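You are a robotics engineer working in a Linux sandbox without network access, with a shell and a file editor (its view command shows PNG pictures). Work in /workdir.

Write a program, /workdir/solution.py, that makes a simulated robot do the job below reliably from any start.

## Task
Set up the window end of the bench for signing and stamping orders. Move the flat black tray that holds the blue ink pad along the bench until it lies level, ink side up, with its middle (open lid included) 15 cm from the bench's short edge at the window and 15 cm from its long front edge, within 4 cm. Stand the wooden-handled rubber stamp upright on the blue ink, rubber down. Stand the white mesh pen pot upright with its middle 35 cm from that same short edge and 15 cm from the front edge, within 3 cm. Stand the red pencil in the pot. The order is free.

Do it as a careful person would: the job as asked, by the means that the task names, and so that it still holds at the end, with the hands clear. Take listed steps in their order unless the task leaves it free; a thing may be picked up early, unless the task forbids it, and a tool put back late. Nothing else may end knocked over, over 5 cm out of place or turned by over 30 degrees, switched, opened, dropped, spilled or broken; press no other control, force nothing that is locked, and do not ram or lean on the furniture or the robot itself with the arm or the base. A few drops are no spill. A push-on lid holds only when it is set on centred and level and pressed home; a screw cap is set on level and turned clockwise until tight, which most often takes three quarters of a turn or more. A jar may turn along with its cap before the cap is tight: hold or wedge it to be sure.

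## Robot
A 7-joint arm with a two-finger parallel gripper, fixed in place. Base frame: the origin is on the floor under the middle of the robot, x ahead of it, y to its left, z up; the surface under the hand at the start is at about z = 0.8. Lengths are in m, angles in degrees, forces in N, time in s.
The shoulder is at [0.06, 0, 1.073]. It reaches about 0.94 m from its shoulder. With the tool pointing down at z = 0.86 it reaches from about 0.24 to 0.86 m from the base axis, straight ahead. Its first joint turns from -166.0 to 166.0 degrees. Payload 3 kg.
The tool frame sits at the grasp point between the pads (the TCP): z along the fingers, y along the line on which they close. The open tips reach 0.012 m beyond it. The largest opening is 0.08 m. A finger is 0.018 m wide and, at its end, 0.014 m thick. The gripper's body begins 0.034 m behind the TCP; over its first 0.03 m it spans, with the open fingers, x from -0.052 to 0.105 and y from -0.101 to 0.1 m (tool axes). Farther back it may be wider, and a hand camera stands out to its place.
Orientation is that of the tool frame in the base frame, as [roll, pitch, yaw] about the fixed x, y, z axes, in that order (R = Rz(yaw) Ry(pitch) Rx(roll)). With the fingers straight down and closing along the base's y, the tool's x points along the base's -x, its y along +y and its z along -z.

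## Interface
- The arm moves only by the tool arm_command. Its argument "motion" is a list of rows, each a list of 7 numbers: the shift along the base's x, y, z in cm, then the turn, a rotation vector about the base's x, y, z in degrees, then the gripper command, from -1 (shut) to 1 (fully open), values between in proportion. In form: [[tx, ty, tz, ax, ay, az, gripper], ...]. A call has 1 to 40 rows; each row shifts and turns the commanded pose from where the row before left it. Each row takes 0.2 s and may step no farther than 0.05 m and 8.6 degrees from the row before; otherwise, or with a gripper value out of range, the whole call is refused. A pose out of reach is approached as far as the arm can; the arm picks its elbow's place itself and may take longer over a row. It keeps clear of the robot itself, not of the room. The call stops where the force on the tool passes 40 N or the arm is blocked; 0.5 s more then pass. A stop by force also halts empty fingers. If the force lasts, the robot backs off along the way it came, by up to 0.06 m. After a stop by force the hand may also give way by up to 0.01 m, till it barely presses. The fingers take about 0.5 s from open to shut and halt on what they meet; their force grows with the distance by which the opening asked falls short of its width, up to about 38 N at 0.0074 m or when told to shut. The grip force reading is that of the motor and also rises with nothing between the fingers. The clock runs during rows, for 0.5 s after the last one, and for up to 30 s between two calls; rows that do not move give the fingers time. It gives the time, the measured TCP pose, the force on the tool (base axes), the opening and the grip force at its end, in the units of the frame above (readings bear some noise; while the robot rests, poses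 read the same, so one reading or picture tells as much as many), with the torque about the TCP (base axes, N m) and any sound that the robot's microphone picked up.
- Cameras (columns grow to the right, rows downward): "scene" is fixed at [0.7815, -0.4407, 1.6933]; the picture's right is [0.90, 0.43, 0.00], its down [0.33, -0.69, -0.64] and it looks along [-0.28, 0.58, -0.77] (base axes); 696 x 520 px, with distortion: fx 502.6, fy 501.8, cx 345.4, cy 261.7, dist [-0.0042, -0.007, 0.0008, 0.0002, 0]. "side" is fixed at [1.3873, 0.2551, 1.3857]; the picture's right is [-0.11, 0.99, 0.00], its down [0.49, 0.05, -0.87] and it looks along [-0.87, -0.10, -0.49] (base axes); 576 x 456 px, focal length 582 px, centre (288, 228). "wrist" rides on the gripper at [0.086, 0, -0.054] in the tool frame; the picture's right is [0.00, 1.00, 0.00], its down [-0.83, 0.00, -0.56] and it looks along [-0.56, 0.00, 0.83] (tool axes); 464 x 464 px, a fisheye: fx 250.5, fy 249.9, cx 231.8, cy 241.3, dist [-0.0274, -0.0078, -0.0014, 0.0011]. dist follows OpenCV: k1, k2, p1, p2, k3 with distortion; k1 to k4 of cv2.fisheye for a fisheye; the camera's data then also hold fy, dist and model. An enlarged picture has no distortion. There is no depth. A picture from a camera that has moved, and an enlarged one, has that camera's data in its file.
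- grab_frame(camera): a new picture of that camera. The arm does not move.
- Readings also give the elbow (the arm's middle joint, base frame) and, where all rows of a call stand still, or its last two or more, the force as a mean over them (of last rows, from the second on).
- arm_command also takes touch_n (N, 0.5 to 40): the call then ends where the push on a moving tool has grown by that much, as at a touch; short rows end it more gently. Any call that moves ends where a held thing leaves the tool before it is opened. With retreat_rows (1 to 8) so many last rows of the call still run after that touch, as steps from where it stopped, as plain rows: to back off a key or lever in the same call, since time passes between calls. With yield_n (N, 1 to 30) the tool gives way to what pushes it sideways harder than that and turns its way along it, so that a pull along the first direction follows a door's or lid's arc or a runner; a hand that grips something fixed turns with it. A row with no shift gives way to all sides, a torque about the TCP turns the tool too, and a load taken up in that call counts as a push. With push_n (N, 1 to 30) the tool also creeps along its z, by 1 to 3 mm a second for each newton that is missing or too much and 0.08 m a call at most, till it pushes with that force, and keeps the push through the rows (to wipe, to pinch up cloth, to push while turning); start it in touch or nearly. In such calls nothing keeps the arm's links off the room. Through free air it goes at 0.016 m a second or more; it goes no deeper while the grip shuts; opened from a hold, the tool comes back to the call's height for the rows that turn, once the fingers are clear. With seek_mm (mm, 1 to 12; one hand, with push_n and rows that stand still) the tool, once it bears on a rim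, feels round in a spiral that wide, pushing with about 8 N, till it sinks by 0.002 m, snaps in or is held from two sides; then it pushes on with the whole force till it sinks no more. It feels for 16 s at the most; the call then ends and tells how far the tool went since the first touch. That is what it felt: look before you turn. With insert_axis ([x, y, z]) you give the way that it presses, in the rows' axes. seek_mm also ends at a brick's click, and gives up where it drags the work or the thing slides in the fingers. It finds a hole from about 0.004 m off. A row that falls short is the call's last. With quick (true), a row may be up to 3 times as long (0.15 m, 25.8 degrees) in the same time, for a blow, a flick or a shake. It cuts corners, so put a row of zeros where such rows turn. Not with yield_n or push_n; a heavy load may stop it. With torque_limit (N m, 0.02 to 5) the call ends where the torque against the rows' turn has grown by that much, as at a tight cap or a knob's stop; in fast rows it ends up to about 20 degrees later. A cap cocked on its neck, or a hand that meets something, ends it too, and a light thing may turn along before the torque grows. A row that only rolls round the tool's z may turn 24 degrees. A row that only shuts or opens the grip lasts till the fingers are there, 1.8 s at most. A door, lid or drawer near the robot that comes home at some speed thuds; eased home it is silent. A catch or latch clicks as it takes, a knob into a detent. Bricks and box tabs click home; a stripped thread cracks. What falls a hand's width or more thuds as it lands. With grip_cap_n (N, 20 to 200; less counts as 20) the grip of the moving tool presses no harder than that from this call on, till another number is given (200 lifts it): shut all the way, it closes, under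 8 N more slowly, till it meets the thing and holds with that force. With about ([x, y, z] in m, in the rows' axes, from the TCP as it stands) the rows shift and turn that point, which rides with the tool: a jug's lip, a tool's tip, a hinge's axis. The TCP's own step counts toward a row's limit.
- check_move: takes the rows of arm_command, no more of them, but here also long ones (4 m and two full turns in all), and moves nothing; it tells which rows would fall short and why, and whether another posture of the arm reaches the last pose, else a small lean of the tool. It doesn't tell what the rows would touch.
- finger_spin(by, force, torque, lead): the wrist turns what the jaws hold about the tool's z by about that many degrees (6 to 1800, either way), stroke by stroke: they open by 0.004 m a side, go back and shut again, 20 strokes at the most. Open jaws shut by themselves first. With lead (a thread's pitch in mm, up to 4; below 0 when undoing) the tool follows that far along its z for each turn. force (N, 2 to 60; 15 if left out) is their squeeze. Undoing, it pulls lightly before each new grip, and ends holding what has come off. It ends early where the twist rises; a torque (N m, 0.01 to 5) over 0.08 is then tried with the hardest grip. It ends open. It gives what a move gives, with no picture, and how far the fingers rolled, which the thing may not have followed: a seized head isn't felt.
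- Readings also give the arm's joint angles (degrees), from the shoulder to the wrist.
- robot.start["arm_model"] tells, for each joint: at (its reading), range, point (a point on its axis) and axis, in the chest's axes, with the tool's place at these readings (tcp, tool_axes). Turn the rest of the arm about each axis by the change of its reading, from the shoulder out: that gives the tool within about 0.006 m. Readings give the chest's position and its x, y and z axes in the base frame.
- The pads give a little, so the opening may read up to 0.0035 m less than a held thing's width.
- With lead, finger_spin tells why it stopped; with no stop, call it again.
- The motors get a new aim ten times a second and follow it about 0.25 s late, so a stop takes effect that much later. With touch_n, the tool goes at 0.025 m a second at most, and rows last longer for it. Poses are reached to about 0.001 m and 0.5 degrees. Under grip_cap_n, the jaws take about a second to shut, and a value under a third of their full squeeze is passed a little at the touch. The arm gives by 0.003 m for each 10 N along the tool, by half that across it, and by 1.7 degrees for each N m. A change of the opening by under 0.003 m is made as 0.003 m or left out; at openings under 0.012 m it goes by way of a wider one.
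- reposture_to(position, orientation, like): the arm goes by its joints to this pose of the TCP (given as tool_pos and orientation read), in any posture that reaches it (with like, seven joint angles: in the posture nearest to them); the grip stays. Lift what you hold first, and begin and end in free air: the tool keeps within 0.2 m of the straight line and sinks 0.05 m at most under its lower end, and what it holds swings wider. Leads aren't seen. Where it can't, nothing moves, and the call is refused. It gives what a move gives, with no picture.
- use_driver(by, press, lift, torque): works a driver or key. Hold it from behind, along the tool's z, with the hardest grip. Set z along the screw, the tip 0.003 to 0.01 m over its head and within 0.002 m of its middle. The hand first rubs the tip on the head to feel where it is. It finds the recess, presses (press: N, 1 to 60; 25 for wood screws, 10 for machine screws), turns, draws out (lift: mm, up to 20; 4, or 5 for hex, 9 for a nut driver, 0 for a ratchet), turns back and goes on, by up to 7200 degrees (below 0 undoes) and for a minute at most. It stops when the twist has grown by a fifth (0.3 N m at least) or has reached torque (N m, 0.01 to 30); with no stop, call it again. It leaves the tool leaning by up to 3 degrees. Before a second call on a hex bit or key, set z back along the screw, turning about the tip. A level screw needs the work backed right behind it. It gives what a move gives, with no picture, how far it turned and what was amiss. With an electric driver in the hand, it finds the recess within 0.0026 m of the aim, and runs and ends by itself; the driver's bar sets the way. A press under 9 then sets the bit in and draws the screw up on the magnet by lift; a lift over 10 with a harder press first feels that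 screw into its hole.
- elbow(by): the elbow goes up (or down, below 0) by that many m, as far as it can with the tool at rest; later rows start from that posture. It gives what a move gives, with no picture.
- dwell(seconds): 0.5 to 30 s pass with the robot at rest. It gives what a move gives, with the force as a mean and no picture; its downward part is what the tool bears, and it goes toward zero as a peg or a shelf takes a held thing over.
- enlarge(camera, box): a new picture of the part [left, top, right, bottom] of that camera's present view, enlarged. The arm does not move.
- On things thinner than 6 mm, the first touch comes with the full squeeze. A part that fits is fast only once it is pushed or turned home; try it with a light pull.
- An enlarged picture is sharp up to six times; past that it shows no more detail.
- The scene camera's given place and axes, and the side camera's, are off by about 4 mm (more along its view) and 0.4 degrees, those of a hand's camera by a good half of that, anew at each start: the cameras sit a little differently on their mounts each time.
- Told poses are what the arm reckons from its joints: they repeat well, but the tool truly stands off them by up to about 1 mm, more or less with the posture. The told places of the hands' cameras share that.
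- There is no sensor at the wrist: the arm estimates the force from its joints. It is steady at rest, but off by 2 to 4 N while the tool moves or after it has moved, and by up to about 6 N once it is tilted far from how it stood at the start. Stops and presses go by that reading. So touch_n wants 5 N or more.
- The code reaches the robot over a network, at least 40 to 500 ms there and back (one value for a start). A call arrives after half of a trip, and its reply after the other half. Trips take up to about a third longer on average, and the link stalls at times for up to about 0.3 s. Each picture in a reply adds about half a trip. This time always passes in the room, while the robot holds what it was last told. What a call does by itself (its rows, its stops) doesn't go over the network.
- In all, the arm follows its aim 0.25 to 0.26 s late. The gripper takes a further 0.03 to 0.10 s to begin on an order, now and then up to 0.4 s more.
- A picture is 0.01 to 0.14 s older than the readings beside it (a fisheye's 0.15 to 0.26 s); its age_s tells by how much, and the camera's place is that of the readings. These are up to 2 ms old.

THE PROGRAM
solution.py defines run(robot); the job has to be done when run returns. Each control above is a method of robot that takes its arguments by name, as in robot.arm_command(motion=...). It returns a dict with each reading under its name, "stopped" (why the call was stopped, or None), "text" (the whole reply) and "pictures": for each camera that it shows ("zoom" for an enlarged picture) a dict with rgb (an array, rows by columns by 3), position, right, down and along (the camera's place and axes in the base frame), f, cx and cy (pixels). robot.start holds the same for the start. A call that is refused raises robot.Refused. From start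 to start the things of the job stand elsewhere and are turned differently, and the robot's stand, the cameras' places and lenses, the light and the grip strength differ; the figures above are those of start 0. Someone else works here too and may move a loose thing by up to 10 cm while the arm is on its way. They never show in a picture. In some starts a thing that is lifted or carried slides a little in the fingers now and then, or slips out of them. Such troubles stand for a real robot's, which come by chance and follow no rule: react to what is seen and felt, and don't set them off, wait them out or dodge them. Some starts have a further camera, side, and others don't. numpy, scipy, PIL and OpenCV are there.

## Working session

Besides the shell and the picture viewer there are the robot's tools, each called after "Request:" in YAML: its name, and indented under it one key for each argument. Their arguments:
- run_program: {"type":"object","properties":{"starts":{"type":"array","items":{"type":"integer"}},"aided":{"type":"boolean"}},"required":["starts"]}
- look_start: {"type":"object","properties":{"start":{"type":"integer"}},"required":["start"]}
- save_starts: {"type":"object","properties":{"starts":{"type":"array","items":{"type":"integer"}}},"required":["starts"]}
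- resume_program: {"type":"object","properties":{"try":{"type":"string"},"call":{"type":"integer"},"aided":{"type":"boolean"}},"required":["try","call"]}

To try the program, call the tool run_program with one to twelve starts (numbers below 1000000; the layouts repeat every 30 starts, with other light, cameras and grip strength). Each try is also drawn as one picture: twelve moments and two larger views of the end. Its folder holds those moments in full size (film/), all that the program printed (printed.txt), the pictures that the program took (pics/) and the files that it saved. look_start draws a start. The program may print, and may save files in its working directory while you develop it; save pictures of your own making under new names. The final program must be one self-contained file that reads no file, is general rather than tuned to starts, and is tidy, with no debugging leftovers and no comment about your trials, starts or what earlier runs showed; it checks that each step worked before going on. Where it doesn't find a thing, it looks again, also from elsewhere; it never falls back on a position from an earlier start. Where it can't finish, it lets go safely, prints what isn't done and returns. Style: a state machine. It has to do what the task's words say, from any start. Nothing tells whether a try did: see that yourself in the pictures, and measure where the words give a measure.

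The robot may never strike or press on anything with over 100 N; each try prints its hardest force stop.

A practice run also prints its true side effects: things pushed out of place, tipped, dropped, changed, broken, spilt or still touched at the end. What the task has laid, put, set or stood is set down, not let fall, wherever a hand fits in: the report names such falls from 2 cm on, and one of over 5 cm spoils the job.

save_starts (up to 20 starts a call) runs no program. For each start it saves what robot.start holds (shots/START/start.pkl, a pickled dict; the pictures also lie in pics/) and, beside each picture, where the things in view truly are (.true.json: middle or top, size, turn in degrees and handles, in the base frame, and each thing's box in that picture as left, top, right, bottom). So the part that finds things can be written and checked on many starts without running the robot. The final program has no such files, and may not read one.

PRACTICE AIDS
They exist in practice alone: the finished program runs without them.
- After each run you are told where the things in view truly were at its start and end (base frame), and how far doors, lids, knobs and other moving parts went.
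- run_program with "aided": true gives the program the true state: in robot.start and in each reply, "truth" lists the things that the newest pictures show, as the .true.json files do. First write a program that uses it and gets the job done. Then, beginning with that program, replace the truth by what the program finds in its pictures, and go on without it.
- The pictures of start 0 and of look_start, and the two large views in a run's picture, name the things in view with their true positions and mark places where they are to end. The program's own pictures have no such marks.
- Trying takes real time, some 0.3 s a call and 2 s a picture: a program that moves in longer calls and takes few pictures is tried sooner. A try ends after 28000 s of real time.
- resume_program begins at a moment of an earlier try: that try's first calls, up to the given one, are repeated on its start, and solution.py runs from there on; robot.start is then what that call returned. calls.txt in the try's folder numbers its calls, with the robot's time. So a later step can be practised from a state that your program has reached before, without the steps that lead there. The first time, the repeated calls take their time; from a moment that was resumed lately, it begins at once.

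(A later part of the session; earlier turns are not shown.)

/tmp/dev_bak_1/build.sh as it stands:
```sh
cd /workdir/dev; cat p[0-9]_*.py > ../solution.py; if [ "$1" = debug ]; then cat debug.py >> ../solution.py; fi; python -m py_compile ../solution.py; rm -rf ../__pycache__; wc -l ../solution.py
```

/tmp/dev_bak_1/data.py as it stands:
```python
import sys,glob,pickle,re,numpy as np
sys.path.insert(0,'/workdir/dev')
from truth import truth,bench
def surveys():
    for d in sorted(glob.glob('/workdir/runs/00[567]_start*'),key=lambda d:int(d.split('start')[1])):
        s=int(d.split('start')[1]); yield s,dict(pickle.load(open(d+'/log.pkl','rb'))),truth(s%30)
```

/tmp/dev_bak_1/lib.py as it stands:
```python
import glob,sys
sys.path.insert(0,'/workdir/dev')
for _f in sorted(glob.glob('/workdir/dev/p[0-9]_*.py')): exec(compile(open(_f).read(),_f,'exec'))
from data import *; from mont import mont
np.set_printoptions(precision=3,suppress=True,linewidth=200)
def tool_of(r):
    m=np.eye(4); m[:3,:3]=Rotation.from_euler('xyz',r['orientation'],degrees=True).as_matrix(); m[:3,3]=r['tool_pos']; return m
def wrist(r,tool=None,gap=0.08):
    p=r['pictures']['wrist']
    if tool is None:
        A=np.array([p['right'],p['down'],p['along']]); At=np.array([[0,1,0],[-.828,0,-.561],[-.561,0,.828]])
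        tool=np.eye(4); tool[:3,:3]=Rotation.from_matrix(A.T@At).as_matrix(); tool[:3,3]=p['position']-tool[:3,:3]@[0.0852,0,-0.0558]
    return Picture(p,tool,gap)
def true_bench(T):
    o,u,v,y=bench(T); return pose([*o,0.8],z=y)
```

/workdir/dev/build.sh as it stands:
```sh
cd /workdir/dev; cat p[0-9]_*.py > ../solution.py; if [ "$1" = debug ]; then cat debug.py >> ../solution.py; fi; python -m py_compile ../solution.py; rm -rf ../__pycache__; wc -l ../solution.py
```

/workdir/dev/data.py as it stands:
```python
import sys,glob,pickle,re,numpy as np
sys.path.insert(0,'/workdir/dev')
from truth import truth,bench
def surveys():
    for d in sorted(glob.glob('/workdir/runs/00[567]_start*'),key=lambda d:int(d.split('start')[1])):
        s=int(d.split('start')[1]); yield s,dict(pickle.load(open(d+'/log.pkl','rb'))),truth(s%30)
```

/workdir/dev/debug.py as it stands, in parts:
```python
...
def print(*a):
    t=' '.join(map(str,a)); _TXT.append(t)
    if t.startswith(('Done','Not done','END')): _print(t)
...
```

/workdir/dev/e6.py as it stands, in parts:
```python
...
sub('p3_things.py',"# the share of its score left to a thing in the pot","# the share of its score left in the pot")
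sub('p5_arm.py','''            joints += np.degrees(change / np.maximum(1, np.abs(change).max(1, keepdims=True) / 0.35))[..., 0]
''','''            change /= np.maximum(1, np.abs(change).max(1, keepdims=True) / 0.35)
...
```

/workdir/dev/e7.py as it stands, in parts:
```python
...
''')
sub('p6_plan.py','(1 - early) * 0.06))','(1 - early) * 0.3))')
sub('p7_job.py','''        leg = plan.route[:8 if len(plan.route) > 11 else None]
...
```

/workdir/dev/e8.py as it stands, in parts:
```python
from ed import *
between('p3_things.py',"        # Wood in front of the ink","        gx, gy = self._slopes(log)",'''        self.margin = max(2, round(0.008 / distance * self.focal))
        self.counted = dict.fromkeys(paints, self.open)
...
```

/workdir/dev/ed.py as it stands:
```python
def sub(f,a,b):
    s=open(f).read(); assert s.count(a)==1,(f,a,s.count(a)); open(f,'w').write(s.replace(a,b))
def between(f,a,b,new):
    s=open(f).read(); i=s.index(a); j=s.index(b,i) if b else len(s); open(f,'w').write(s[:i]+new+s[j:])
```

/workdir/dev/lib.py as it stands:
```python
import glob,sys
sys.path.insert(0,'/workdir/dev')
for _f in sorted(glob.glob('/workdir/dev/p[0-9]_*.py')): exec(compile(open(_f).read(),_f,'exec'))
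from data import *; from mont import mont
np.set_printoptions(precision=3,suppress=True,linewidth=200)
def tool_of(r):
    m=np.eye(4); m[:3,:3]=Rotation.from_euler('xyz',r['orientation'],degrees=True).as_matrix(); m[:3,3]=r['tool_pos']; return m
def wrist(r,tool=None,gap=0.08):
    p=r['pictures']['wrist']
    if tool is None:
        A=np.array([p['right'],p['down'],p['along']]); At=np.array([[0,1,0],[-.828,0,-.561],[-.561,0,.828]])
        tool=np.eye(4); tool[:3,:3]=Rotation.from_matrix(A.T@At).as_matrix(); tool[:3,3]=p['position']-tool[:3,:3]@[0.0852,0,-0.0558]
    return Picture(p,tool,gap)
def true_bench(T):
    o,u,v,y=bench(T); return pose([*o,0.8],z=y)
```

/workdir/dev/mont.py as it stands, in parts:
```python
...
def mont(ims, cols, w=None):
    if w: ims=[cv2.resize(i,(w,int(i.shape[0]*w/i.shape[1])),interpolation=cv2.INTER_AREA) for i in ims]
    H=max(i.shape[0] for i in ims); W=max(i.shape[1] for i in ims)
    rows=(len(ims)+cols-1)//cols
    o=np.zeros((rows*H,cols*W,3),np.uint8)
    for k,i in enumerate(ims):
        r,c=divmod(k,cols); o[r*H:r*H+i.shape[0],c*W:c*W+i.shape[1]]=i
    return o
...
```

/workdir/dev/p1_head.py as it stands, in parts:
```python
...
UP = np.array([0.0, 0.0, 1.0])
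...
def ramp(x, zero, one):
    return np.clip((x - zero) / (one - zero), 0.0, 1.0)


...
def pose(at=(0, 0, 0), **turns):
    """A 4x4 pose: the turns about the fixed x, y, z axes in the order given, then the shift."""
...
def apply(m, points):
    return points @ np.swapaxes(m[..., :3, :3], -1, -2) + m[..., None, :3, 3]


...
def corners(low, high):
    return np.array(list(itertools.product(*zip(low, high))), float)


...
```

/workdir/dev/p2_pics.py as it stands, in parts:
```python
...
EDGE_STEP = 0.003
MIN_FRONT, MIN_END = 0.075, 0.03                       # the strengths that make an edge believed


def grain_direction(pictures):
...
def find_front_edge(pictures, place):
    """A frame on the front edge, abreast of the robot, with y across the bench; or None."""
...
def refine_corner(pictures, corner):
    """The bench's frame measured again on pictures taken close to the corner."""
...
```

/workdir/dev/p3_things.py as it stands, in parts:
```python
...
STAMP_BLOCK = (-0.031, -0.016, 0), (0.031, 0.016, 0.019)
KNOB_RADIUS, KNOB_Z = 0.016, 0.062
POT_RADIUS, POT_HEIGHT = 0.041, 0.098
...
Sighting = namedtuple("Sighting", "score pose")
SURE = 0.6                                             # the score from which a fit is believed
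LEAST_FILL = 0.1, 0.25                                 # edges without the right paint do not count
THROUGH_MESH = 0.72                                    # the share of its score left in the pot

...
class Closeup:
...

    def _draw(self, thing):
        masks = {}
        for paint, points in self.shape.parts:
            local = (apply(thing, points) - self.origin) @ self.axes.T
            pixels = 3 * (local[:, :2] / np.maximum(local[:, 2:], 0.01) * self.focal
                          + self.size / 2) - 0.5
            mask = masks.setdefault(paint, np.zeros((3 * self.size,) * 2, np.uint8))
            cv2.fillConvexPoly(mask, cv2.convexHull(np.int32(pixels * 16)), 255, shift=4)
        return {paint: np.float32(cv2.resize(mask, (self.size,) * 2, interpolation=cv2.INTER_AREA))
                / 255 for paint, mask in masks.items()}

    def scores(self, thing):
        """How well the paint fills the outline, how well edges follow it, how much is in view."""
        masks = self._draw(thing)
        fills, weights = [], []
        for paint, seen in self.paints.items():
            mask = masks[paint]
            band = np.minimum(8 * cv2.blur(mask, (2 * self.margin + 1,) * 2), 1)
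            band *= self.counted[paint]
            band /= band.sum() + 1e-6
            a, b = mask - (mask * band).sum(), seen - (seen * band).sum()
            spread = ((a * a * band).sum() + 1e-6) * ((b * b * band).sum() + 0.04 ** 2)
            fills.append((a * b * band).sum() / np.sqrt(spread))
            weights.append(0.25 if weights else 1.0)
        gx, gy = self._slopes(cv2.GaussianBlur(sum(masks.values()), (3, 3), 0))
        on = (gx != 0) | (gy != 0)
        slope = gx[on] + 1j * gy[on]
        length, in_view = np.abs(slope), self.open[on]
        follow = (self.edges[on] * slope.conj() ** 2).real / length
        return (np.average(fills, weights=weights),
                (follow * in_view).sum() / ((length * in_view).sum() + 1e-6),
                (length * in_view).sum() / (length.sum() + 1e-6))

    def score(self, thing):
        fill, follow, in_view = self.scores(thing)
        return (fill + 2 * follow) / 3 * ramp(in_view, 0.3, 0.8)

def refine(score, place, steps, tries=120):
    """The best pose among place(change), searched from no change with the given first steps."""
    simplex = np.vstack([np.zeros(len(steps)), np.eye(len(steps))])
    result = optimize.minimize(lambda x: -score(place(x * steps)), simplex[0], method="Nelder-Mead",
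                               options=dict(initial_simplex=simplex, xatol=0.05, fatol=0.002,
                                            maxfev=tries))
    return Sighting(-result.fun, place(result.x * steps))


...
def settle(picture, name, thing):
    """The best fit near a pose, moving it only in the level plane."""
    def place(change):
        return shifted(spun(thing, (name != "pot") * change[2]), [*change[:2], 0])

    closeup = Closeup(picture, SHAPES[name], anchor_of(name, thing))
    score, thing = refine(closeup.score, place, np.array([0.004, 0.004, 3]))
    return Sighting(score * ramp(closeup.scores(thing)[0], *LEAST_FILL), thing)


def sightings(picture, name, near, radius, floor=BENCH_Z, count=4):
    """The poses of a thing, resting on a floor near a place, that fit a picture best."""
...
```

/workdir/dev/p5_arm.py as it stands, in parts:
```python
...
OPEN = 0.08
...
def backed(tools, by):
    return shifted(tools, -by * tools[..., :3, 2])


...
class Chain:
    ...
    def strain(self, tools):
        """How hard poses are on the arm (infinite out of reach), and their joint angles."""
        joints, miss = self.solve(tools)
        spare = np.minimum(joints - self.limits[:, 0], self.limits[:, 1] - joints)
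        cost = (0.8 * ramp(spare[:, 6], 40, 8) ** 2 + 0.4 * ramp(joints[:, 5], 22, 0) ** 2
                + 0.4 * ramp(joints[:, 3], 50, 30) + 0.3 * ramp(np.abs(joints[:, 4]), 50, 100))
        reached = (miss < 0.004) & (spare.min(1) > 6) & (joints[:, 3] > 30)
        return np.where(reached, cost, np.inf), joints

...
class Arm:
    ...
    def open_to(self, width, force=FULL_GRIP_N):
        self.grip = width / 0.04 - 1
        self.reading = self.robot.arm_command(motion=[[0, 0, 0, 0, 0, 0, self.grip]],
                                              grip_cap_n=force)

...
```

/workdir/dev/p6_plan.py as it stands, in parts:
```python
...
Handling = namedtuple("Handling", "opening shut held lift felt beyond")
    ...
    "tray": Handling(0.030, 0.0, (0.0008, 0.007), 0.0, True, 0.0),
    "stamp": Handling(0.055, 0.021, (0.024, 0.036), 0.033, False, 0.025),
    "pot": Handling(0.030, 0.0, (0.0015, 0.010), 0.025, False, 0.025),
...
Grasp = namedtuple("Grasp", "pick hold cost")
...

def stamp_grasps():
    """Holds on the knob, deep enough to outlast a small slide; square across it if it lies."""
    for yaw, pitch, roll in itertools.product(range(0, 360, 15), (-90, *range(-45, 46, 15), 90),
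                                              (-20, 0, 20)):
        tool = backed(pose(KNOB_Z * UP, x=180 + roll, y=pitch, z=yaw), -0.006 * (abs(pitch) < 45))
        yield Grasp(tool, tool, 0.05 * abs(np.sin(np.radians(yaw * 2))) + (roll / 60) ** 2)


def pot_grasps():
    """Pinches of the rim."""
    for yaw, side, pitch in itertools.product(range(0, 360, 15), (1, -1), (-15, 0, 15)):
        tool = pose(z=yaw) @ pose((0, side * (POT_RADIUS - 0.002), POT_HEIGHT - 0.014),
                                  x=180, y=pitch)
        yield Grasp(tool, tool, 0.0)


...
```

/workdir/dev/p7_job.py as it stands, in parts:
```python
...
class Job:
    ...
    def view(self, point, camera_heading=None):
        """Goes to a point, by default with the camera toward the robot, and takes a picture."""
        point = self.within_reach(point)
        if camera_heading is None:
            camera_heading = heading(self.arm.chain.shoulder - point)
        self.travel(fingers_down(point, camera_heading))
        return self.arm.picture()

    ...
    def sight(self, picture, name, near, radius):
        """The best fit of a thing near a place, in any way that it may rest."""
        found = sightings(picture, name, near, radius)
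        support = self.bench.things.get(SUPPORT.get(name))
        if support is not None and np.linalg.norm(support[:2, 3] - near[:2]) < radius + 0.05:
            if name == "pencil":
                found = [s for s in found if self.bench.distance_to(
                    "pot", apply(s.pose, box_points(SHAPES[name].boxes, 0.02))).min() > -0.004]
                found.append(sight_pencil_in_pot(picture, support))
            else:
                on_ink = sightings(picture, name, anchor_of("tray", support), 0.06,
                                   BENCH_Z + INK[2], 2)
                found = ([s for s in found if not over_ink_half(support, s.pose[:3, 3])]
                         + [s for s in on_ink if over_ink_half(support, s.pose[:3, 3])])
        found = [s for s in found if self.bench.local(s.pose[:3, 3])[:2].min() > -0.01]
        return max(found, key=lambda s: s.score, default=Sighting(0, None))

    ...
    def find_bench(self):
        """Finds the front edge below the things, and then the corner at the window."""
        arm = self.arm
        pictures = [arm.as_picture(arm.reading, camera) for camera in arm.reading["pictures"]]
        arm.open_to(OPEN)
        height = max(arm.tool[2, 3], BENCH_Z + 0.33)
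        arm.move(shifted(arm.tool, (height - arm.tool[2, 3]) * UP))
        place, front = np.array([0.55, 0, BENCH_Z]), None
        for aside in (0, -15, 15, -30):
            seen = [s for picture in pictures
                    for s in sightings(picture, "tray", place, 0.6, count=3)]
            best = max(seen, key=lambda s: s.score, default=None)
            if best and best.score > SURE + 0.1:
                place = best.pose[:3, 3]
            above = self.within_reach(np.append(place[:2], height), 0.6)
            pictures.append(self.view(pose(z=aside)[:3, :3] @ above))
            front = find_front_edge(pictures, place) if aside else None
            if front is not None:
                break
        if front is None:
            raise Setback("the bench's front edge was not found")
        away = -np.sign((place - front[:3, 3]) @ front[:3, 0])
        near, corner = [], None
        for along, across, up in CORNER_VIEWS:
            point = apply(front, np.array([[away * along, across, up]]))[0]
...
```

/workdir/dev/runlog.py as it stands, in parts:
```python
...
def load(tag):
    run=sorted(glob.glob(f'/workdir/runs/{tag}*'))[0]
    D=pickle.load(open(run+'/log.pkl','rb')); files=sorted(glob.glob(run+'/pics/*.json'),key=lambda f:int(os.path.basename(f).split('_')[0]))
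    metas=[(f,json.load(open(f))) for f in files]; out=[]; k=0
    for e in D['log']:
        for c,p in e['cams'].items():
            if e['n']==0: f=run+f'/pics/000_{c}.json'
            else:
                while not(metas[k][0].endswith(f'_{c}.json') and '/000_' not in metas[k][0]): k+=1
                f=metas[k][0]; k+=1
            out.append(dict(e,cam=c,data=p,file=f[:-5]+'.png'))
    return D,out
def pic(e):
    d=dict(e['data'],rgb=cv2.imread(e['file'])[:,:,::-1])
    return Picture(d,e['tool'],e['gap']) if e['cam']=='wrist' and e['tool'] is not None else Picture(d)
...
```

```bash
cd /workdir/dev && cat > e9.py <<'E'
from ed import *
f='p3_things.py'
between(f,"LEAST_FILL =","THROUGH_MESH","FAINT_RED = 0.1, 0.3                                   # thin shadows on the wood are no redder\n")
sub(f,'''    def scores(self, thing):
        """How well the paint fills the outline, how well edges follow it, how much is in view."""
''','''    def redness(self, thing):
        """How red the picture is within the outline of the red parts."""
        mask = self._draw(thing)["red"] * self.open
        return (mask * self.paints["red"]).sum() / (mask.sum() + 1e-6)

    def score(self, thing):
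        """How well the paint fills the outline and edges follow it, if enough of it is in view."""
''')
between(f,"        length, in_view = np.abs(slope)","def refine",'''        length, in_view = np.abs(slope), self.open[on]
        follow = (self.edges[on] * slope.conj() ** 2).real / length
        shown = (length * in_view).sum() + 1e-6
        fit = (np.average(fills, weights=weights) + 2 * (follow * in_view).sum() / shown) / 3
        return fit * ramp(shown / (length.sum() + 1e-6), 0.3, 0.8)


''')
sub(f,'''    return Sighting(score * ramp(closeup.scores(thing)[0], *LEAST_FILL), thing)
''','''    if name == "pencil":
        score *= ramp(closeup.redness(thing), *FAINT_RED)
    return Sighting(score, thing)
''')
f='p6_plan.py'
sub(f,'"stamp": Handling(0.055, 0.021, (0.024, 0.036), 0.033, False, 0.025),','"stamp": Handling(0.078, 0.021, (0.024, 0.066), 0.033, False, 0.025),')
between(f,'def stamp_grasps','def pot_grasps','''def stamp_grasps():
    """Holds on the knob, deep enough to outlast a small slide; square across it if it lies.

    One that lies can also be fetched out of a tight place by the ends of its block.
    """
    for yaw, pitch, roll in itertools.product(range(0, 360, 15), (-90, *range(-45, 46, 15), 90),
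                                              (-20, 0, 20)):
        tool = backed(pose(KNOB_Z * UP, x=180 + roll, y=pitch, z=yaw), -0.006 * (abs(pitch) < 45))
        yield Grasp(tool, tool, 0.05 * abs(np.sin(np.radians(yaw * 2))) + (roll / 60) ** 2)
    for yaw, pitch in itertools.product((90, 270), (-110, -90, -70, 70, 90, 110)):
        tool = pose(0.011 * UP, x=180, y=pitch, z=yaw)
        yield Grasp(tool, tool, 0.1)


''')
f='p5_arm.py'
sub(f,"0.8 * ramp(spare[:, 6], 40, 8) ** 2","2 * ramp(spare[:, 6], 45, 8) ** 3")
sub(f,"self.grip = width / 0.04 - 1","self.grip = min(width, OPEN) / 0.04 - 1")
E
python3 e9.py && python3 t33.py 022_start44 90 | tail -14; grep -n "held\[1\]" p*.py
```

```text
0.25 0.0125 0.0 [-0.  0. -1.] [-0.243 -0.97   0.   ] [ 45.  36.   0. 108.   0.  37.  14.]
9.99 -0.0205 20.0 [ 0.083  0.332 -0.94 ] [0.228 0.912 0.342] [  42.   33.    0.  120.  -28.    8. -141.]
21.28 -0.0275 20.0 [-0.083 -0.332 -0.94 ] [-0.228 -0.912  0.342] [43. 45.  0. 87.  5. 67. 10.]
28.03 -0.036 0.0 [-0.  0. -1.] [-0.243 -0.97   0.   ] [44. 43.  0. 95.  0. 43. 13.]
28.03 -0.0452 0.0 [ 0. -0. -1.] [0.243 0.97  0.   ] [  45.   36.    0.  108.    0.   37. -166.]
28.03 -0.082 0.0 [ 0. -0. -1.] [0.243 0.97  0.   ] [  44.   43.    0.   95.    0.   43. -167.]
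28.09 -0.0696 20.0 [-0.083 -0.332 -0.94 ] [ 0.228  0.912 -0.342] [  43.   45.    0.   88.    5.   67. -170.]
inf -1.0 113.0 [-0.078 -0.916  0.393] [-0.968 -0.024 -0.25 ] [0. 0. 0. 0. 0. 0. 0.]
inf -1.0 78.0 [ 0.328 -0.921 -0.209] [-0.933 -0.282 -0.224] [0. 0. 0. 0. 0. 0. 0.]
stamp (np.float64(2.94), np.float64(-0.0125), array([0.41 , 0.18 , 0.016]))
stamp (np.float64(1.07), np.float64(0.0025), array([0.41 , 0.18 , 0.016]))
stamp (np.float64(0.96), np.float64(0.0125), array([0.41 , 0.18 , 0.016]))
stamp (np.float64(6.56), np.float64(-0.0205), array([0.38 , 0.2  , 0.016]))
stamp None
p6_plan.py:250:        hand = self.bench.hand_room(route, HANDLING[name].held[1],
p7_job.py:365:        if not handling.held[0] < arm.gap < handling.held[1]:
p7_job.py:462:            if self.name and arm.gap < HANDLING[self.name].held[1]:
```

```bash
cd /workdir/dev && sh build.sh debug; cat topple.py; sed -n 88,96p ../runs/022_start44/calls.txt | cut -c1-150
```

```text
1656 ../solution.py

_survey=Job.survey
def _knock(s):
    r=_survey(s); a=s.arm; st=s.bench.things['stamp']
    s.study(s.view(np.append(st[:2,3],TRAVEL_Z))); st=s.bench.things['stamp']
    d=max((st[:3,1],-st[:3,1]),key=lambda d: min(s.bench.room(st[None,:3,3]+d*0.07+0.01*UP,('stamp',))[0], s.bench.local(st[:3,3]+d*0.07)[1]-0.03))
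    h=min((heading(d),heading(-d)),key=lambda h: abs(wrap(h-heading(-st[:3,3]))))
    t=fingers_down(st[:3,3]-d*0.035+0.072*UP,h)
    s.travel(backed(t,0.1)); a.open_to(0); a.move(t); a.move(shifted(t,d*0.075-0.004*UP),step=0.049); a.back_off(0.14); a.open_to(OPEN)
    s.study(s.view(np.append(st[:2,3],TRAVEL_Z)))
    s.tries['pot']=s.tries['pencil']=99
    return r
_knock.__name__='survey'
Job.survey=_knock
88 112.1 s arm_command
89 113.2 s dwell
90 113.3 s grab_frame
91 115.0 s arm_command
92 116.0 s dwell
93 116.1 s grab_frame
94 120.0 s arm_command
95 121.0 s dwell
96 121.1 s grab_frame
```

Request:
resume_program:
  try: "022_start44"
  call: 93
  aided: true

```text
start 44: the program ran to its end; ended at 494 s after 287 calls; force stops 0; side effects: stamp tipped; picture: runs/023_start44/film.png
truly, at the start (base frame, m): ink pad middle [0.518, 0.18, 0.808], turned 21.0 degrees; bench left end top [0.325, 0.523, 0.8], turned -45.0 degrees; rubber stamp middle [0.525, 0.457, 0.839], turned 146.0 degrees; ink pad top [0.532, 0.147, 0.814], turned 21.0 degrees; pen pot middle [0.758, 0.047, 0.849], turned -22.0 degrees; pencil middle [0.792, -0.055, 0.804], turned -152.0 degrees
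truly, at the end (base frame, m): ink pad middle [0.191, 0.506, 0.808], turned 90.0 degrees; bench left end top [0.325, 0.523, 0.8], turned -45.0 degrees; rubber stamp middle [0.536, 0.46, 0.816], turned 120.0 degrees; ink pad top [0.227, 0.506, 0.814], turned 90.0 degrees; pen pot middle [0.331, 0.366, 0.849], turned -16.0 degrees; pencil middle [0.321, 0.378, 0.875], turned -44.0 degrees
Not done: the stamp is not standing on the ink.
END t 494.0 tries {'stamp': 12, 'tray': 1, 'pot': 1, 'pencil': 2} cpu 30
```

```bash
cd /workdir/dev && head -50 ../runs/023_start44/dbg.txt | cut -c1-160; sed -n 120,260p p2_pics.py; python3 runlog.py 023_start44 0 22 4 330
```

```text
0 find_bench None t=116 j=[53, 16, -9, 106, 3, 59, -2]
     4 reposture_to None [0.6, -12.0, -0.4, 123.1, 0.3, 69.1, 0.0]
   edge 0.020 n3
   edge 0.061 n3
   edge 0.018 n4
   edge 0.091 n4
     17 reposture_to None [69.6, -26.7, 2.0, 141.4, 0.9, 65.2, 26.0]
   edge 0.095 n3
   edge 0.012 n3
   edge 0.089 n3
   edge 0.048 n3
   tray at [0.147, 0.239, 0.0] tilt 0 err [-3, 2, 0]
   stamp at [0.415, 0.323, 0.016] tilt 90 err [-1, 1, 0]
   pot at [0.88, 0.231, 0.0] tilt 0 err [6, 1, 0]
   pencil at [0.977, 0.185, 0.004] tilt 0 err [9, 2, 0]
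22 survey None t=145 j=[66, -15, -2, 126, 0, 69, 19]
34 inspect stamp t=163 j=[11, 14, -18, 99, 5, 67, -18]
37 make_plan stamp t=168 j=[41, 16, 4, 106, -2, 59, 1]
   plan stamp cost 1.51 room 2 to [0.38, 0.26, 0.02] tilt 20/20 n 16 cpu 0.4
37 approach stamp t=168 j=[41, 16, 4, 106, -2, 59, 1]
approach (stamp): it is not under the hand
42 recover stamp t=174 j=[47, 15, -2, 130, -17, 16, 30]
44 inspect stamp t=176 j=[46, 10, -1, 132, -16, 19, 29]
48 make_plan stamp t=180 j=[41, 16, 4, 105, -2, 59, 1]
   plan stamp cost 1.51 room 2 to [0.38, 0.26, 0.02] tilt 20/20 n 16 cpu 0.4
48 approach stamp t=180 j=[41, 16, 4, 105, -2, 59, 1]
approach (stamp): it is not under the hand
53 recover stamp t=185 j=[46, 15, -1, 130, -16, 16, 29]
55 inspect stamp t=187 j=[46, 10, 0, 132, -15, 20, 28]
59 make_plan stamp t=191 j=[40, 16, 5, 106, -2, 59, 1]
   plan stamp cost 1.51 room 2 to [0.38, 0.26, 0.02] tilt 20/20 n 16 cpu 0.4
59 approach stamp t=191 j=[40, 16, 5, 106, -2, 59, 1]
approach (stamp): it is not under the hand
64 recover stamp t=196 j=[50, 15, -5, 130, -15, 16, 28]
66 inspect stamp t=198 j=[50, 10, -4, 132, -14, 19, 28]
70 make_plan stamp t=202 j=[44, 16, 1, 105, 0, 59, 0]
   plan stamp cost 1.51 room 2 to [0.38, 0.26, 0.02] tilt 20/20 n 16 cpu 0.4
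70 approach stamp t=202 j=[44, 16, 1, 105, 0, 59, 0]
approach (stamp): it is not under the hand
75 recover stamp t=207 j=[50, 15, -4, 130, -15, 16, 29]
77 inspect stamp t=209 j=[50, 10, -4, 132, -15, 19, 29]
81 make_plan stamp t=213 j=[44, 16, 2, 105, -1, 59, 1]
   plan stamp cost 1.51 room 2 to [0.38, 0.26, 0.02] tilt 20/20 n 16 cpu 0.4
81 approach stamp t=213 j=[44, 16, 2, 105, -1, 59, 1]
approach (stamp): it is not under the hand
86 recover stamp t=218 j=[49, 15, -4, 130, -15, 16, 29]
88 inspect stamp t=220 j=[49, 10, -3, 132, -14, 19, 28]
92 make_plan stamp t=224 j=[43, 16, 2, 106, -1, 59, 1]
   plan stamp cost 1.52 room 2 to [0.38, 0.26, 0.02] tilt 20/20 n 16 cpu 0.5
92 approach stamp t=224 j=[43, 16, 2, 106, -1, 59, 1]


def edge_strength(pictures, frame, xs, ys):
    """How strongly an edge along a frame's x shows at bench height in all the pictures.

    Lines on the floor or a wall shift from view to view and so drop out.  Zero means unseen.
    """
    grid = level_grid(frame, xs, ys)
    total, count = np.zeros(grid.shape[:2]), np.zeros(grid.shape[:2])
    for picture in pictures:
        log, seen = picture.sample(grid, "log", "open")
        log = cv2.blur(log, (1, 11))
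        redness = log[..., 0] - log[..., 1]
        step = np.hypot(np.linalg.norm(np.roll(log, 1, 1) - np.roll(log, -1, 1), axis=-1),
                        2.5 * (np.roll(redness, 2, 1) - np.roll(redness, -2, 1)))
        step -= cv2.blur(np.minimum(step, 0.1), (15, 1))
        step = cv2.dilate(step, np.ones((1, 3 if picture.on_hand else 7)))
        distance = np.linalg.norm(grid - picture.origin, axis=-1)
        weight = cv2.erode(seen, np.ones((13, 7)), borderValue=0) > 0.9
        weight = weight * (ramp(distance, 0.9, 0.6) if picture.on_hand else 0.5)
        total += weight * np.log(np.clip(step, 0.01, 0.25))
        count += weight
    return np.exp(total / np.maximum(count, 1e-6)) * ramp(count, 1.0, 2.0)


def find_edge(pictures, frame, along, across, share, weight=np.ones_like):
    """The best line near a frame's x direction, judged by the weakest share of its length.

    Returns its strength, weighted by its place across, and a frame on it.
    """
    xs, ys = np.arange(*along, EDGE_STEP), np.arange(*across, EDGE_STEP)
    strength = edge_strength(pictures, frame, xs, ys) * weight(ys)
    best = (0.0, frame)
    for slant in np.arange(-3, 3.1, 0.25):
        rows = np.arange(len(xs))
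        shift = (rows - rows.mean()) * np.tan(np.radians(slant))
        columns = np.arange(len(ys)) + shift[:, None]
        lines = ndimage.map_coordinates(
            strength, [np.broadcast_to(rows[:, None], columns.shape), columns], order=1)
        weakest = np.sort(lines, axis=0)[:int(share * len(xs))]
        profile = ndimage.gaussian_filter1d(weakest.mean(0), 1)
        if profile.max() > best[0]:
            best = profile.max(), frame @ pose([xs.mean(), ys[profile.argmax()], 0], z=slant)
    return best


def find_front_edge(pictures, place):
    """A frame on the front edge, abreast of the robot, with y across the bench; or None."""
    grain = grain_direction([p for p in pictures if p.on_hand])
    found = []
    for turn in range(0, 360, 90):
        frame = pose([0, 0, BENCH_Z], z=grain + turn)
        x, y, _ = apply(np.linalg.inv(frame), place[None])[0]
        if y > 0.3:
            found.append(find_edge(pictures, frame, (x - 0.35, x + 0.35), (0.2, y + 0.03), 0.8))
    strength, edge = max(found, key=lambda f: f[0], default=(0, None))
    if strength < MIN_FRONT:
        return None
    return edge @ pose([np.linalg.inv(edge)[0, 3], 0, 0])


def find_corner(pictures, front):
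    """The bench's frame: at its nearer corner, x along the bench, y across it; or None.

    The corner is where a line across the bench begins and the front edge goes no farther.
    """
    found = []
    for side in (1, -1):
        frame = front @ np.diag([side, 1, 1, 1])

        def front_has_ended(outward):
            beyond = edge_strength(pictures, frame, -outward - 0.04,
                                   np.arange(-0.03, 0.031, EDGE_STEP))[:, 8:13].max(1)
            return ramp(ndimage.uniform_filter1d(beyond, 13), 0.09, 0.045) * (beyond > 0)

        strength, end = find_edge(pictures, frame @ pose(z=90), (0.015, 0.24), (0.05, 0.75), 0.7,
                                  front_has_ended)
        found.append((strength, frame @ pose([(np.linalg.inv(frame) @ end)[0, 3], 0, 0])))
    strength, corner = max(found, key=lambda f: f[0])
    return corner if strength > MIN_END else None


def refine_corner(pictures, corner):
    """The bench's frame measured again on pictures taken close to the corner."""
    strength, end = find_edge(pictures, corner @ pose(z=90), (0.015, 0.26), (-0.04, 0.04), 0.6)
    if strength > MIN_END:
        corner = corner @ pose([(np.linalg.inv(corner) @ end)[0, 3], 0, 0])
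    strength, front = find_edge(pictures, corner, (0.02, 0.45), (-0.03, 0.03), 0.8)
    if strength > MIN_FRONT:
        corner = corner @ pose([0, (np.linalg.inv(corner) @ front)[1, 3], 0])
    return corner[ WARN:0@0.536] global loadsave.cpp:275 findDecoder imread_('/workdir/runs/023_start44/pics/000_wrist.png'): can't open/read file: check file path/integrity
Traceback (most recent call last):
  File "/workdir/dev/runlog.py", line 31, in <module>
    ims=[draw(e,list((e['things'] or {}).items()) if len(sys.argv)>6 else None) for e in L if a<=e['n']<=b]
         ~~~~^^^^^^^^^^^^^^^^^^^^^^^^^^^^^^^^^^^^^^^^^^^^^^^^^^^^^^^^^^^^^^^^^^
  File "/workdir/dev/runlog.py", line 23, in draw
    P=pic(e); im=cv2.imread(e['file']); S=2; im=cv2.resize(im,None,fx=S,fy=S,interpolation=cv2.INTER_CUBIC)
  File "/workdir/dev/runlog.py", line 17, in pic
    d=dict(e['data'],rgb=cv2.imread(e['file'])[:,:,::-1])
                         ~~~~~~~~~~~~~~~~~~~~~^^^^^^^^^^
TypeError: 'NoneType' object is not subscriptable
```

View /workdir/m1.png

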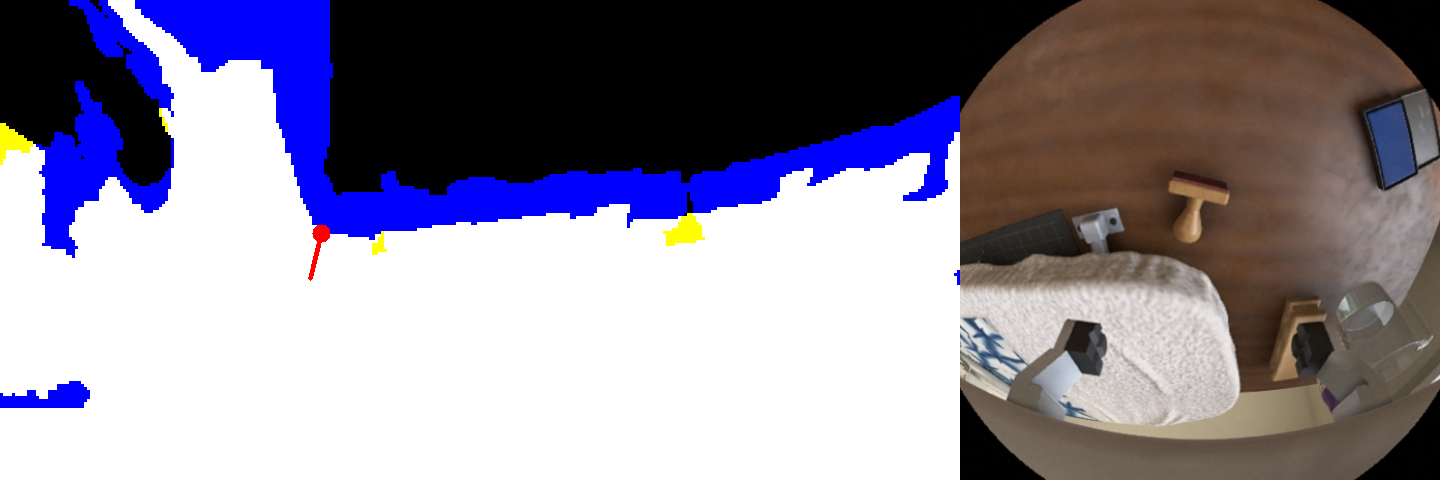

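```bash
cd /workdir/dev && ls ../runs/023_start44/pics | head -8; for r in ../runs/0[12][0-9]_*/dbg.txt; do echo $(basename $(dirname $r)) $(grep -E '^   edge' $r | awk '{print $2}'); done | tail -62 | awk '{printf "%s:",$1; for(i=2;i<=NF;i++) printf " %s",$i; printf (NR%2? "   |   ":"\n")}'
python3 - <<'E'
from lib import *
import os
fs=sorted(glob.glob('/workdir/runs/023_start44/pics/*_wrist.png'),key=lambda f:int(os.path.basename(f).split('_')[0]))
print([os.path.basename(f) for f in fs[:10]])
cv2.imwrite('/workdir/m1.png',mont([cv2.imread(f) for f in fs[:8]],4,330))
E
```

```text
112_wrist.json
112_wrist.png
120_wrist.json
120_wrist.png
123_wrist.json
123_wrist.png
127_wrist.json
127_wrist.png
011_start0: 0.207 0.112 0.000 0.105 0.200   |   011_start1: 0.205 0.189 0.003 0.185 0.128
011_start10: 0.175 0.139 0.000 0.116 0.145   |   011_start3: 0.200 0.120 0.000 0.121 0.157
011_start4: 0.205 0.188 0.000 0.182 0.178   |   011_start6: 0.178 0.127 0.000 0.123 0.174
011_start7: 0.167 0.192 0.000 0.188 0.148   |   011_start8: 0.206 0.190 0.000 0.185 0.219
015_start13: 0.208 0.182 0.001 0.171 0.114   |   015_start14: 0.201 0.160 0.000 0.153 0.143
015_start17: 0.071 0.197 0.192 0.000 0.189 0.221   |   015_start18: 0.200 0.060 0.001 0.057 0.161
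015_start6: 0.176 0.119 0.000 0.116 0.154   |   015_start7: 0.167 0.192 0.000 0.188 0.142
016_start11: 0.042 0.226 0.187 0.000 0.187 0.218   |   016_start12: 0.200 0.190 0.000 0.187 0.221
016_start13: 0.208 0.178 0.001 0.164 0.102   |   016_start14: 0.200 0.154 0.000 0.146 0.155
016_start15: 0.214 0.177 0.000 0.172 0.159   |   016_start16: 0.201 0.190 0.000 0.186 0.128
016_start19: 0.209 0.086 0.000 0.085 0.186   |   016_start9: 0.190 0.172 0.000 0.171 0.125
017_start0: 0.207 0.112 0.000 0.104 0.199   |   017_start1: 0.200 0.190 0.001 0.184 0.120
017_start2: 0.200 0.190 0.000 0.185 0.221   |   017_start6: 0.179 0.132 0.001 0.128 0.165
018_start0: 0.206 0.113 0.000 0.106 0.206   |   018_start12: 0.199 0.189 0.000 0.187 0.221
018_start3: 0.201 0.102 0.000 0.103 0.157   |   018_start8: 0.209 0.189 0.000 0.185 0.220
019_start0: 0.204 0.114 0.000 0.105 0.203   |   020_start0: 0.206 0.114 0.000 0.108 0.196
020_start5: 0.213 0.184 0.000 0.181 0.215   |   021_start30: 0.169 0.131 0.000 0.122 0.119
021_start31: 0.175 0.107 0.000 0.106 0.180   |   021_start32: 0.159 0.191 0.000 0.188 0.125
021_start33: 0.231 0.178 0.000 0.171 0.206   |   021_start35: 0.178 0.134 0.001 0.131 0.171
021_start36: 0.200 0.191 0.000 0.188 0.134   |   021_start37: 0.177 0.192 0.000 0.188 0.125
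021_start38: 0.224 0.184 0.000 0.179 0.221   |   021_start39: 0.191 0.192 0.000 0.188 0.114
021_start40: 0.182 0.167 0.000 0.158 0.166   |   022_start38: 0.224 0.185 0.000 0.181 0.221
022_start39: 0.190 0.192 0.000 0.188 0.130   |   022_start42: 0.176 0.192 0.002 0.188 0.123
022_start43: 0.213 0.117 0.000 0.113 0.216   |   022_start44: 0.228 0.189 0.000 0.182 0.216
022_start45: 0.186 0.165 0.000 0.155 0.160   |   022_start46: 0.176 0.172 0.000 0.169 0.204
022_start48: 0.195 0.170 0.000 0.165 0.219   |   022_start49: 0.227 0.186 0.000 0.183 0.221
023_start44: 0.020 0.061 0.018 0.091 0.095 0.012 0.089 0.048   |   ['112_wrist.png', '120_wrist.png', '123_wrist.png', '127_wrist.png', '130_wrist.png', '135_wrist.png', '138_wrist.png', '142_wrist.png', '145_wrist.png', '148_wrist.png']
```

View /workdir/m1.png

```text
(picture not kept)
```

```bash
cd /workdir/dev && cat > e10.py <<'E'
from ed import *
f='p2_pics.py'
sub(f,'''MIN_FRONT, MIN_END = 0.075, 0.03                       # the strengths that make an edge believed
''','''MIN_FRONT, MIN_END = 0.075, 0.03                       # the strengths that make an edge believed
CLEAR_FRONT = 0.12                                     # the strength that needs no further view
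''')
sub(f,'''def find_front_edge(pictures, place):''','''def find_front_edge(pictures, place, least):''')
sub(f,'''    if strength < MIN_FRONT:
        return None''','''    if strength < least:
        return None''')
sub(f,"(0.02, 0.45), (-0.03, 0.03), 0.8)","(0.02, 0.45), (-0.12, 0.12), 0.8)")
f='p7_job.py'
sub(f,"for aside in (0, -15, 15, -30):","for aside, least in ((0, None), (-15, CLEAR_FRONT), (15, CLEAR_FRONT), (-30, MIN_FRONT)):")
sub(f,'sightings(picture, "tray", place, 0.6, count=3)','sightings(picture, "tray", place, 0.75, count=3)')
sub(f,"find_front_edge(pictures, place) if aside else None","find_front_edge(pictures, place, least) if least else None")
E
python3 e10.py
python3 - <<'E'
import re
s=open('/workdir/dev/runlog.py').read()
s=s.replace("if e['n']==0: f=run+f'/pics/000_{c}.json'","if e['n']==0 and os.path.exists(run+f'/pics/000_{c}.json'): f=run+f'/pics/000_{c}.json'")
open('/workdir/dev/runlog.py','w').write(s)
E
cat > t37.py <<'E'
from runlog import *
# refine_corner with the wide band, against the frames found before
for run in sorted(glob.glob('/workdir/runs/02[123]_*')+glob.glob('/workdir/runs/01[156]_*'))[int(sys.argv[1])::2]:
    D,L=load(os.path.basename(run)); near=[pic(e) for e in L if e['state']=='find_bench'][-3:]
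    c=refine_corner(near,D['frame']); d=np.linalg.inv(D['frame'])@c
    print(os.path.basename(run),np.round(d[:2,3]*1000).astype(int),end=' | ')
E
(python3 t37.py 0 >o0 & python3 t37.py 1 >o1; wait) 2>&1; cat o0 o1; echo; python3 runlog.py 023_start44 34 43 3 440 1
```

```text
011_start0 [1 0] | 011_start10 [-2  0] | 011_start4 [-2  0] | 011_start7 [1 0] | 015_start13 [1 0] | 015_start17 [-2  0] | 015_start6 [1 0] | 016_start11 [1 0] | 016_start13 [1 0] | 016_start15 [1 0] | 016_start19 [1 0] | 021_start30 [1 0] | 021_start32 [1 0] | 021_start35 [1 0] | 021_start37 [1 0] | 021_start39 [1 0] | 022_start38 [-2  0] | 022_start42 [1 0] | 022_start44 [1 0] | 022_start46 [1 0] | 022_start49 [-2  0] | 011_start1 [1 0] | 011_start3 [1 0] | 011_start6 [1 0] | 011_start8 [-2  0] | 015_start14 [-2  0] | 015_start18 [1 0] | 015_start7 [1 0] | 016_start12 [1 0] | 016_start14 [-2  0] | 016_start16 [-2  0] | 016_start9 [1 0] | 021_start31 [1 0] | 021_start33 [1 0] | 021_start36 [1 0] | 021_start38 [-2  0] | 021_start40 [1 0] | 022_start39 [1 0] | 022_start43 [1 0] | 022_start45 [1 0] | 022_start48 [1 0] | 023_start44 [ 1 87] | 
3
```

View /workdir/m1.png

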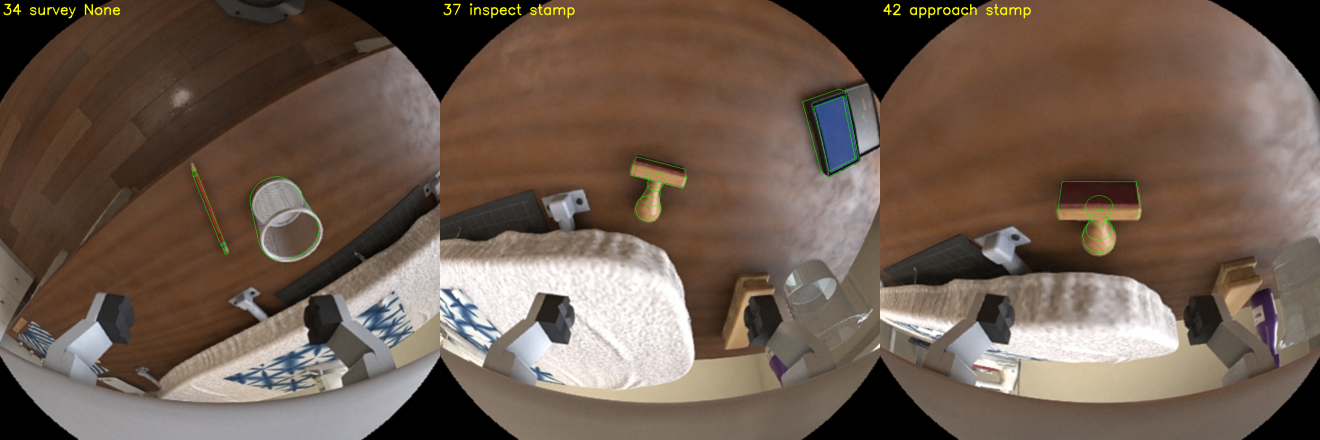

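```bash
cd /workdir/dev && cat > e11.py <<'E'
from ed import *
f='p3_things.py'
sub(f,"KNOB_RADIUS, KNOB_Z =","RUBBER = corners((-0.030, -0.014, 0), (0.030, 0.014, 0.004))\nKNOB_RADIUS, KNOB_Z =")
between(f,"    def _draw(self, thing):","        return {paint: np.float32(cv2.resize(mask",'''    def _fill(self, mask, points, value):
        local = (points - self.origin) @ self.axes.T
        pixels = local[:, :2] / np.maximum(local[:, 2:], 0.01) * self.focal + self.size / 2
        cv2.fillConvexPoly(mask, cv2.convexHull(np.int32((3 * pixels - 0.5) * 16)), value, shift=4)

    def _draw(self, thing):
        masks = {}
        for paint, points in self.shape.parts:
            mask = masks.setdefault(paint, np.zeros((3 * self.size,) * 2, np.uint8))
            self._fill(mask, apply(thing, points), 255)
        if "tan" in masks and (self.origin - thing[:3, 3]) @ thing[:3, 2] < 0:
            self._fill(masks["tan"], apply(thing, RUBBER), 0)
''')
E
cat > t34.py <<'E'
from runlog import *
D,L=load(sys.argv[1]); n=sys.argv[4]
for e in L:
    if int(sys.argv[2])<=e['n']<=int(sys.argv[3]) and n in (e['things'] or {}):
        P=pic(e); th=e['things'][n]; s=settle(P,n,th); print(e['n'],e['state'],round(s.score,2),np.round((s.pose-th)[:2,3]*1000,1))
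E
python3 t34.py 023_start44 34 54 stamp; python3 e11.py; echo; python3 t34.py 023_start44 34 54 stamp; sh build.sh debug
```

```text
34 survey 0.0 [0. 0.]
37 inspect 0.71 [ 0.2 -0.5]
42 approach 0.54 [ 1.6 -0.4]
48 inspect 0.73 [-0.  0.]
53 approach 0.56 [ 1.6 -0. ]

34 survey 0.0 [0. 0.]
37 inspect 0.86 [ 0.5 -0.3]
42 approach 0.81 [1.5 0.2]
48 inspect 0.87 [0.1 0.3]
53 approach 0.82 [1.7 0.1]
1662 ../solution.py
```

Request:
resume_program:
  try: "022_start44"
  call: 93
  aided: true

```text
start 44: the program ran to its end; ended at 531 s after 312 calls; force stops 0; side effects: stamp tipped; picture: runs/024_start44/film.png
truly, at the start (base frame, m): ink pad middle [0.518, 0.18, 0.808], turned 21.0 degrees; bench left end top [0.325, 0.523, 0.8], turned -45.0 degrees; rubber stamp middle [0.525, 0.457, 0.839], turned 146.0 degrees; ink pad top [0.532, 0.147, 0.814], turned 21.0 degrees; pen pot middle [0.758, 0.047, 0.849], turned -22.0 degrees; pencil middle [0.792, -0.055, 0.804], turned -152.0 degrees
truly, at the end (base frame, m): ink pad middle [0.255, 0.57, 0.808], turned 75.0 degrees; bench left end top [0.325, 0.523, 0.8], turned -45.0 degrees; rubber stamp middle [0.536, 0.46, 0.816], turned 120.0 degrees; ink pad top [0.29, 0.561, 0.814], turned 75.0 degrees; pen pot middle [0.396, 0.426, 0.849], turned -17.0 degrees; pencil middle [0.386, 0.439, 0.875], turned -42.0 degrees; measuring jug middle [0.438, 0.792, 0.872], turned 155.0 degrees; wooden clapper middle [0.587, 0.757, 0.822], turned 48.0 degrees
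Not done: the stamp is not standing on the ink.
END t 530.8 tries {'stamp': 12, 'pot': 5, 'pencil': 4} cpu 40
```

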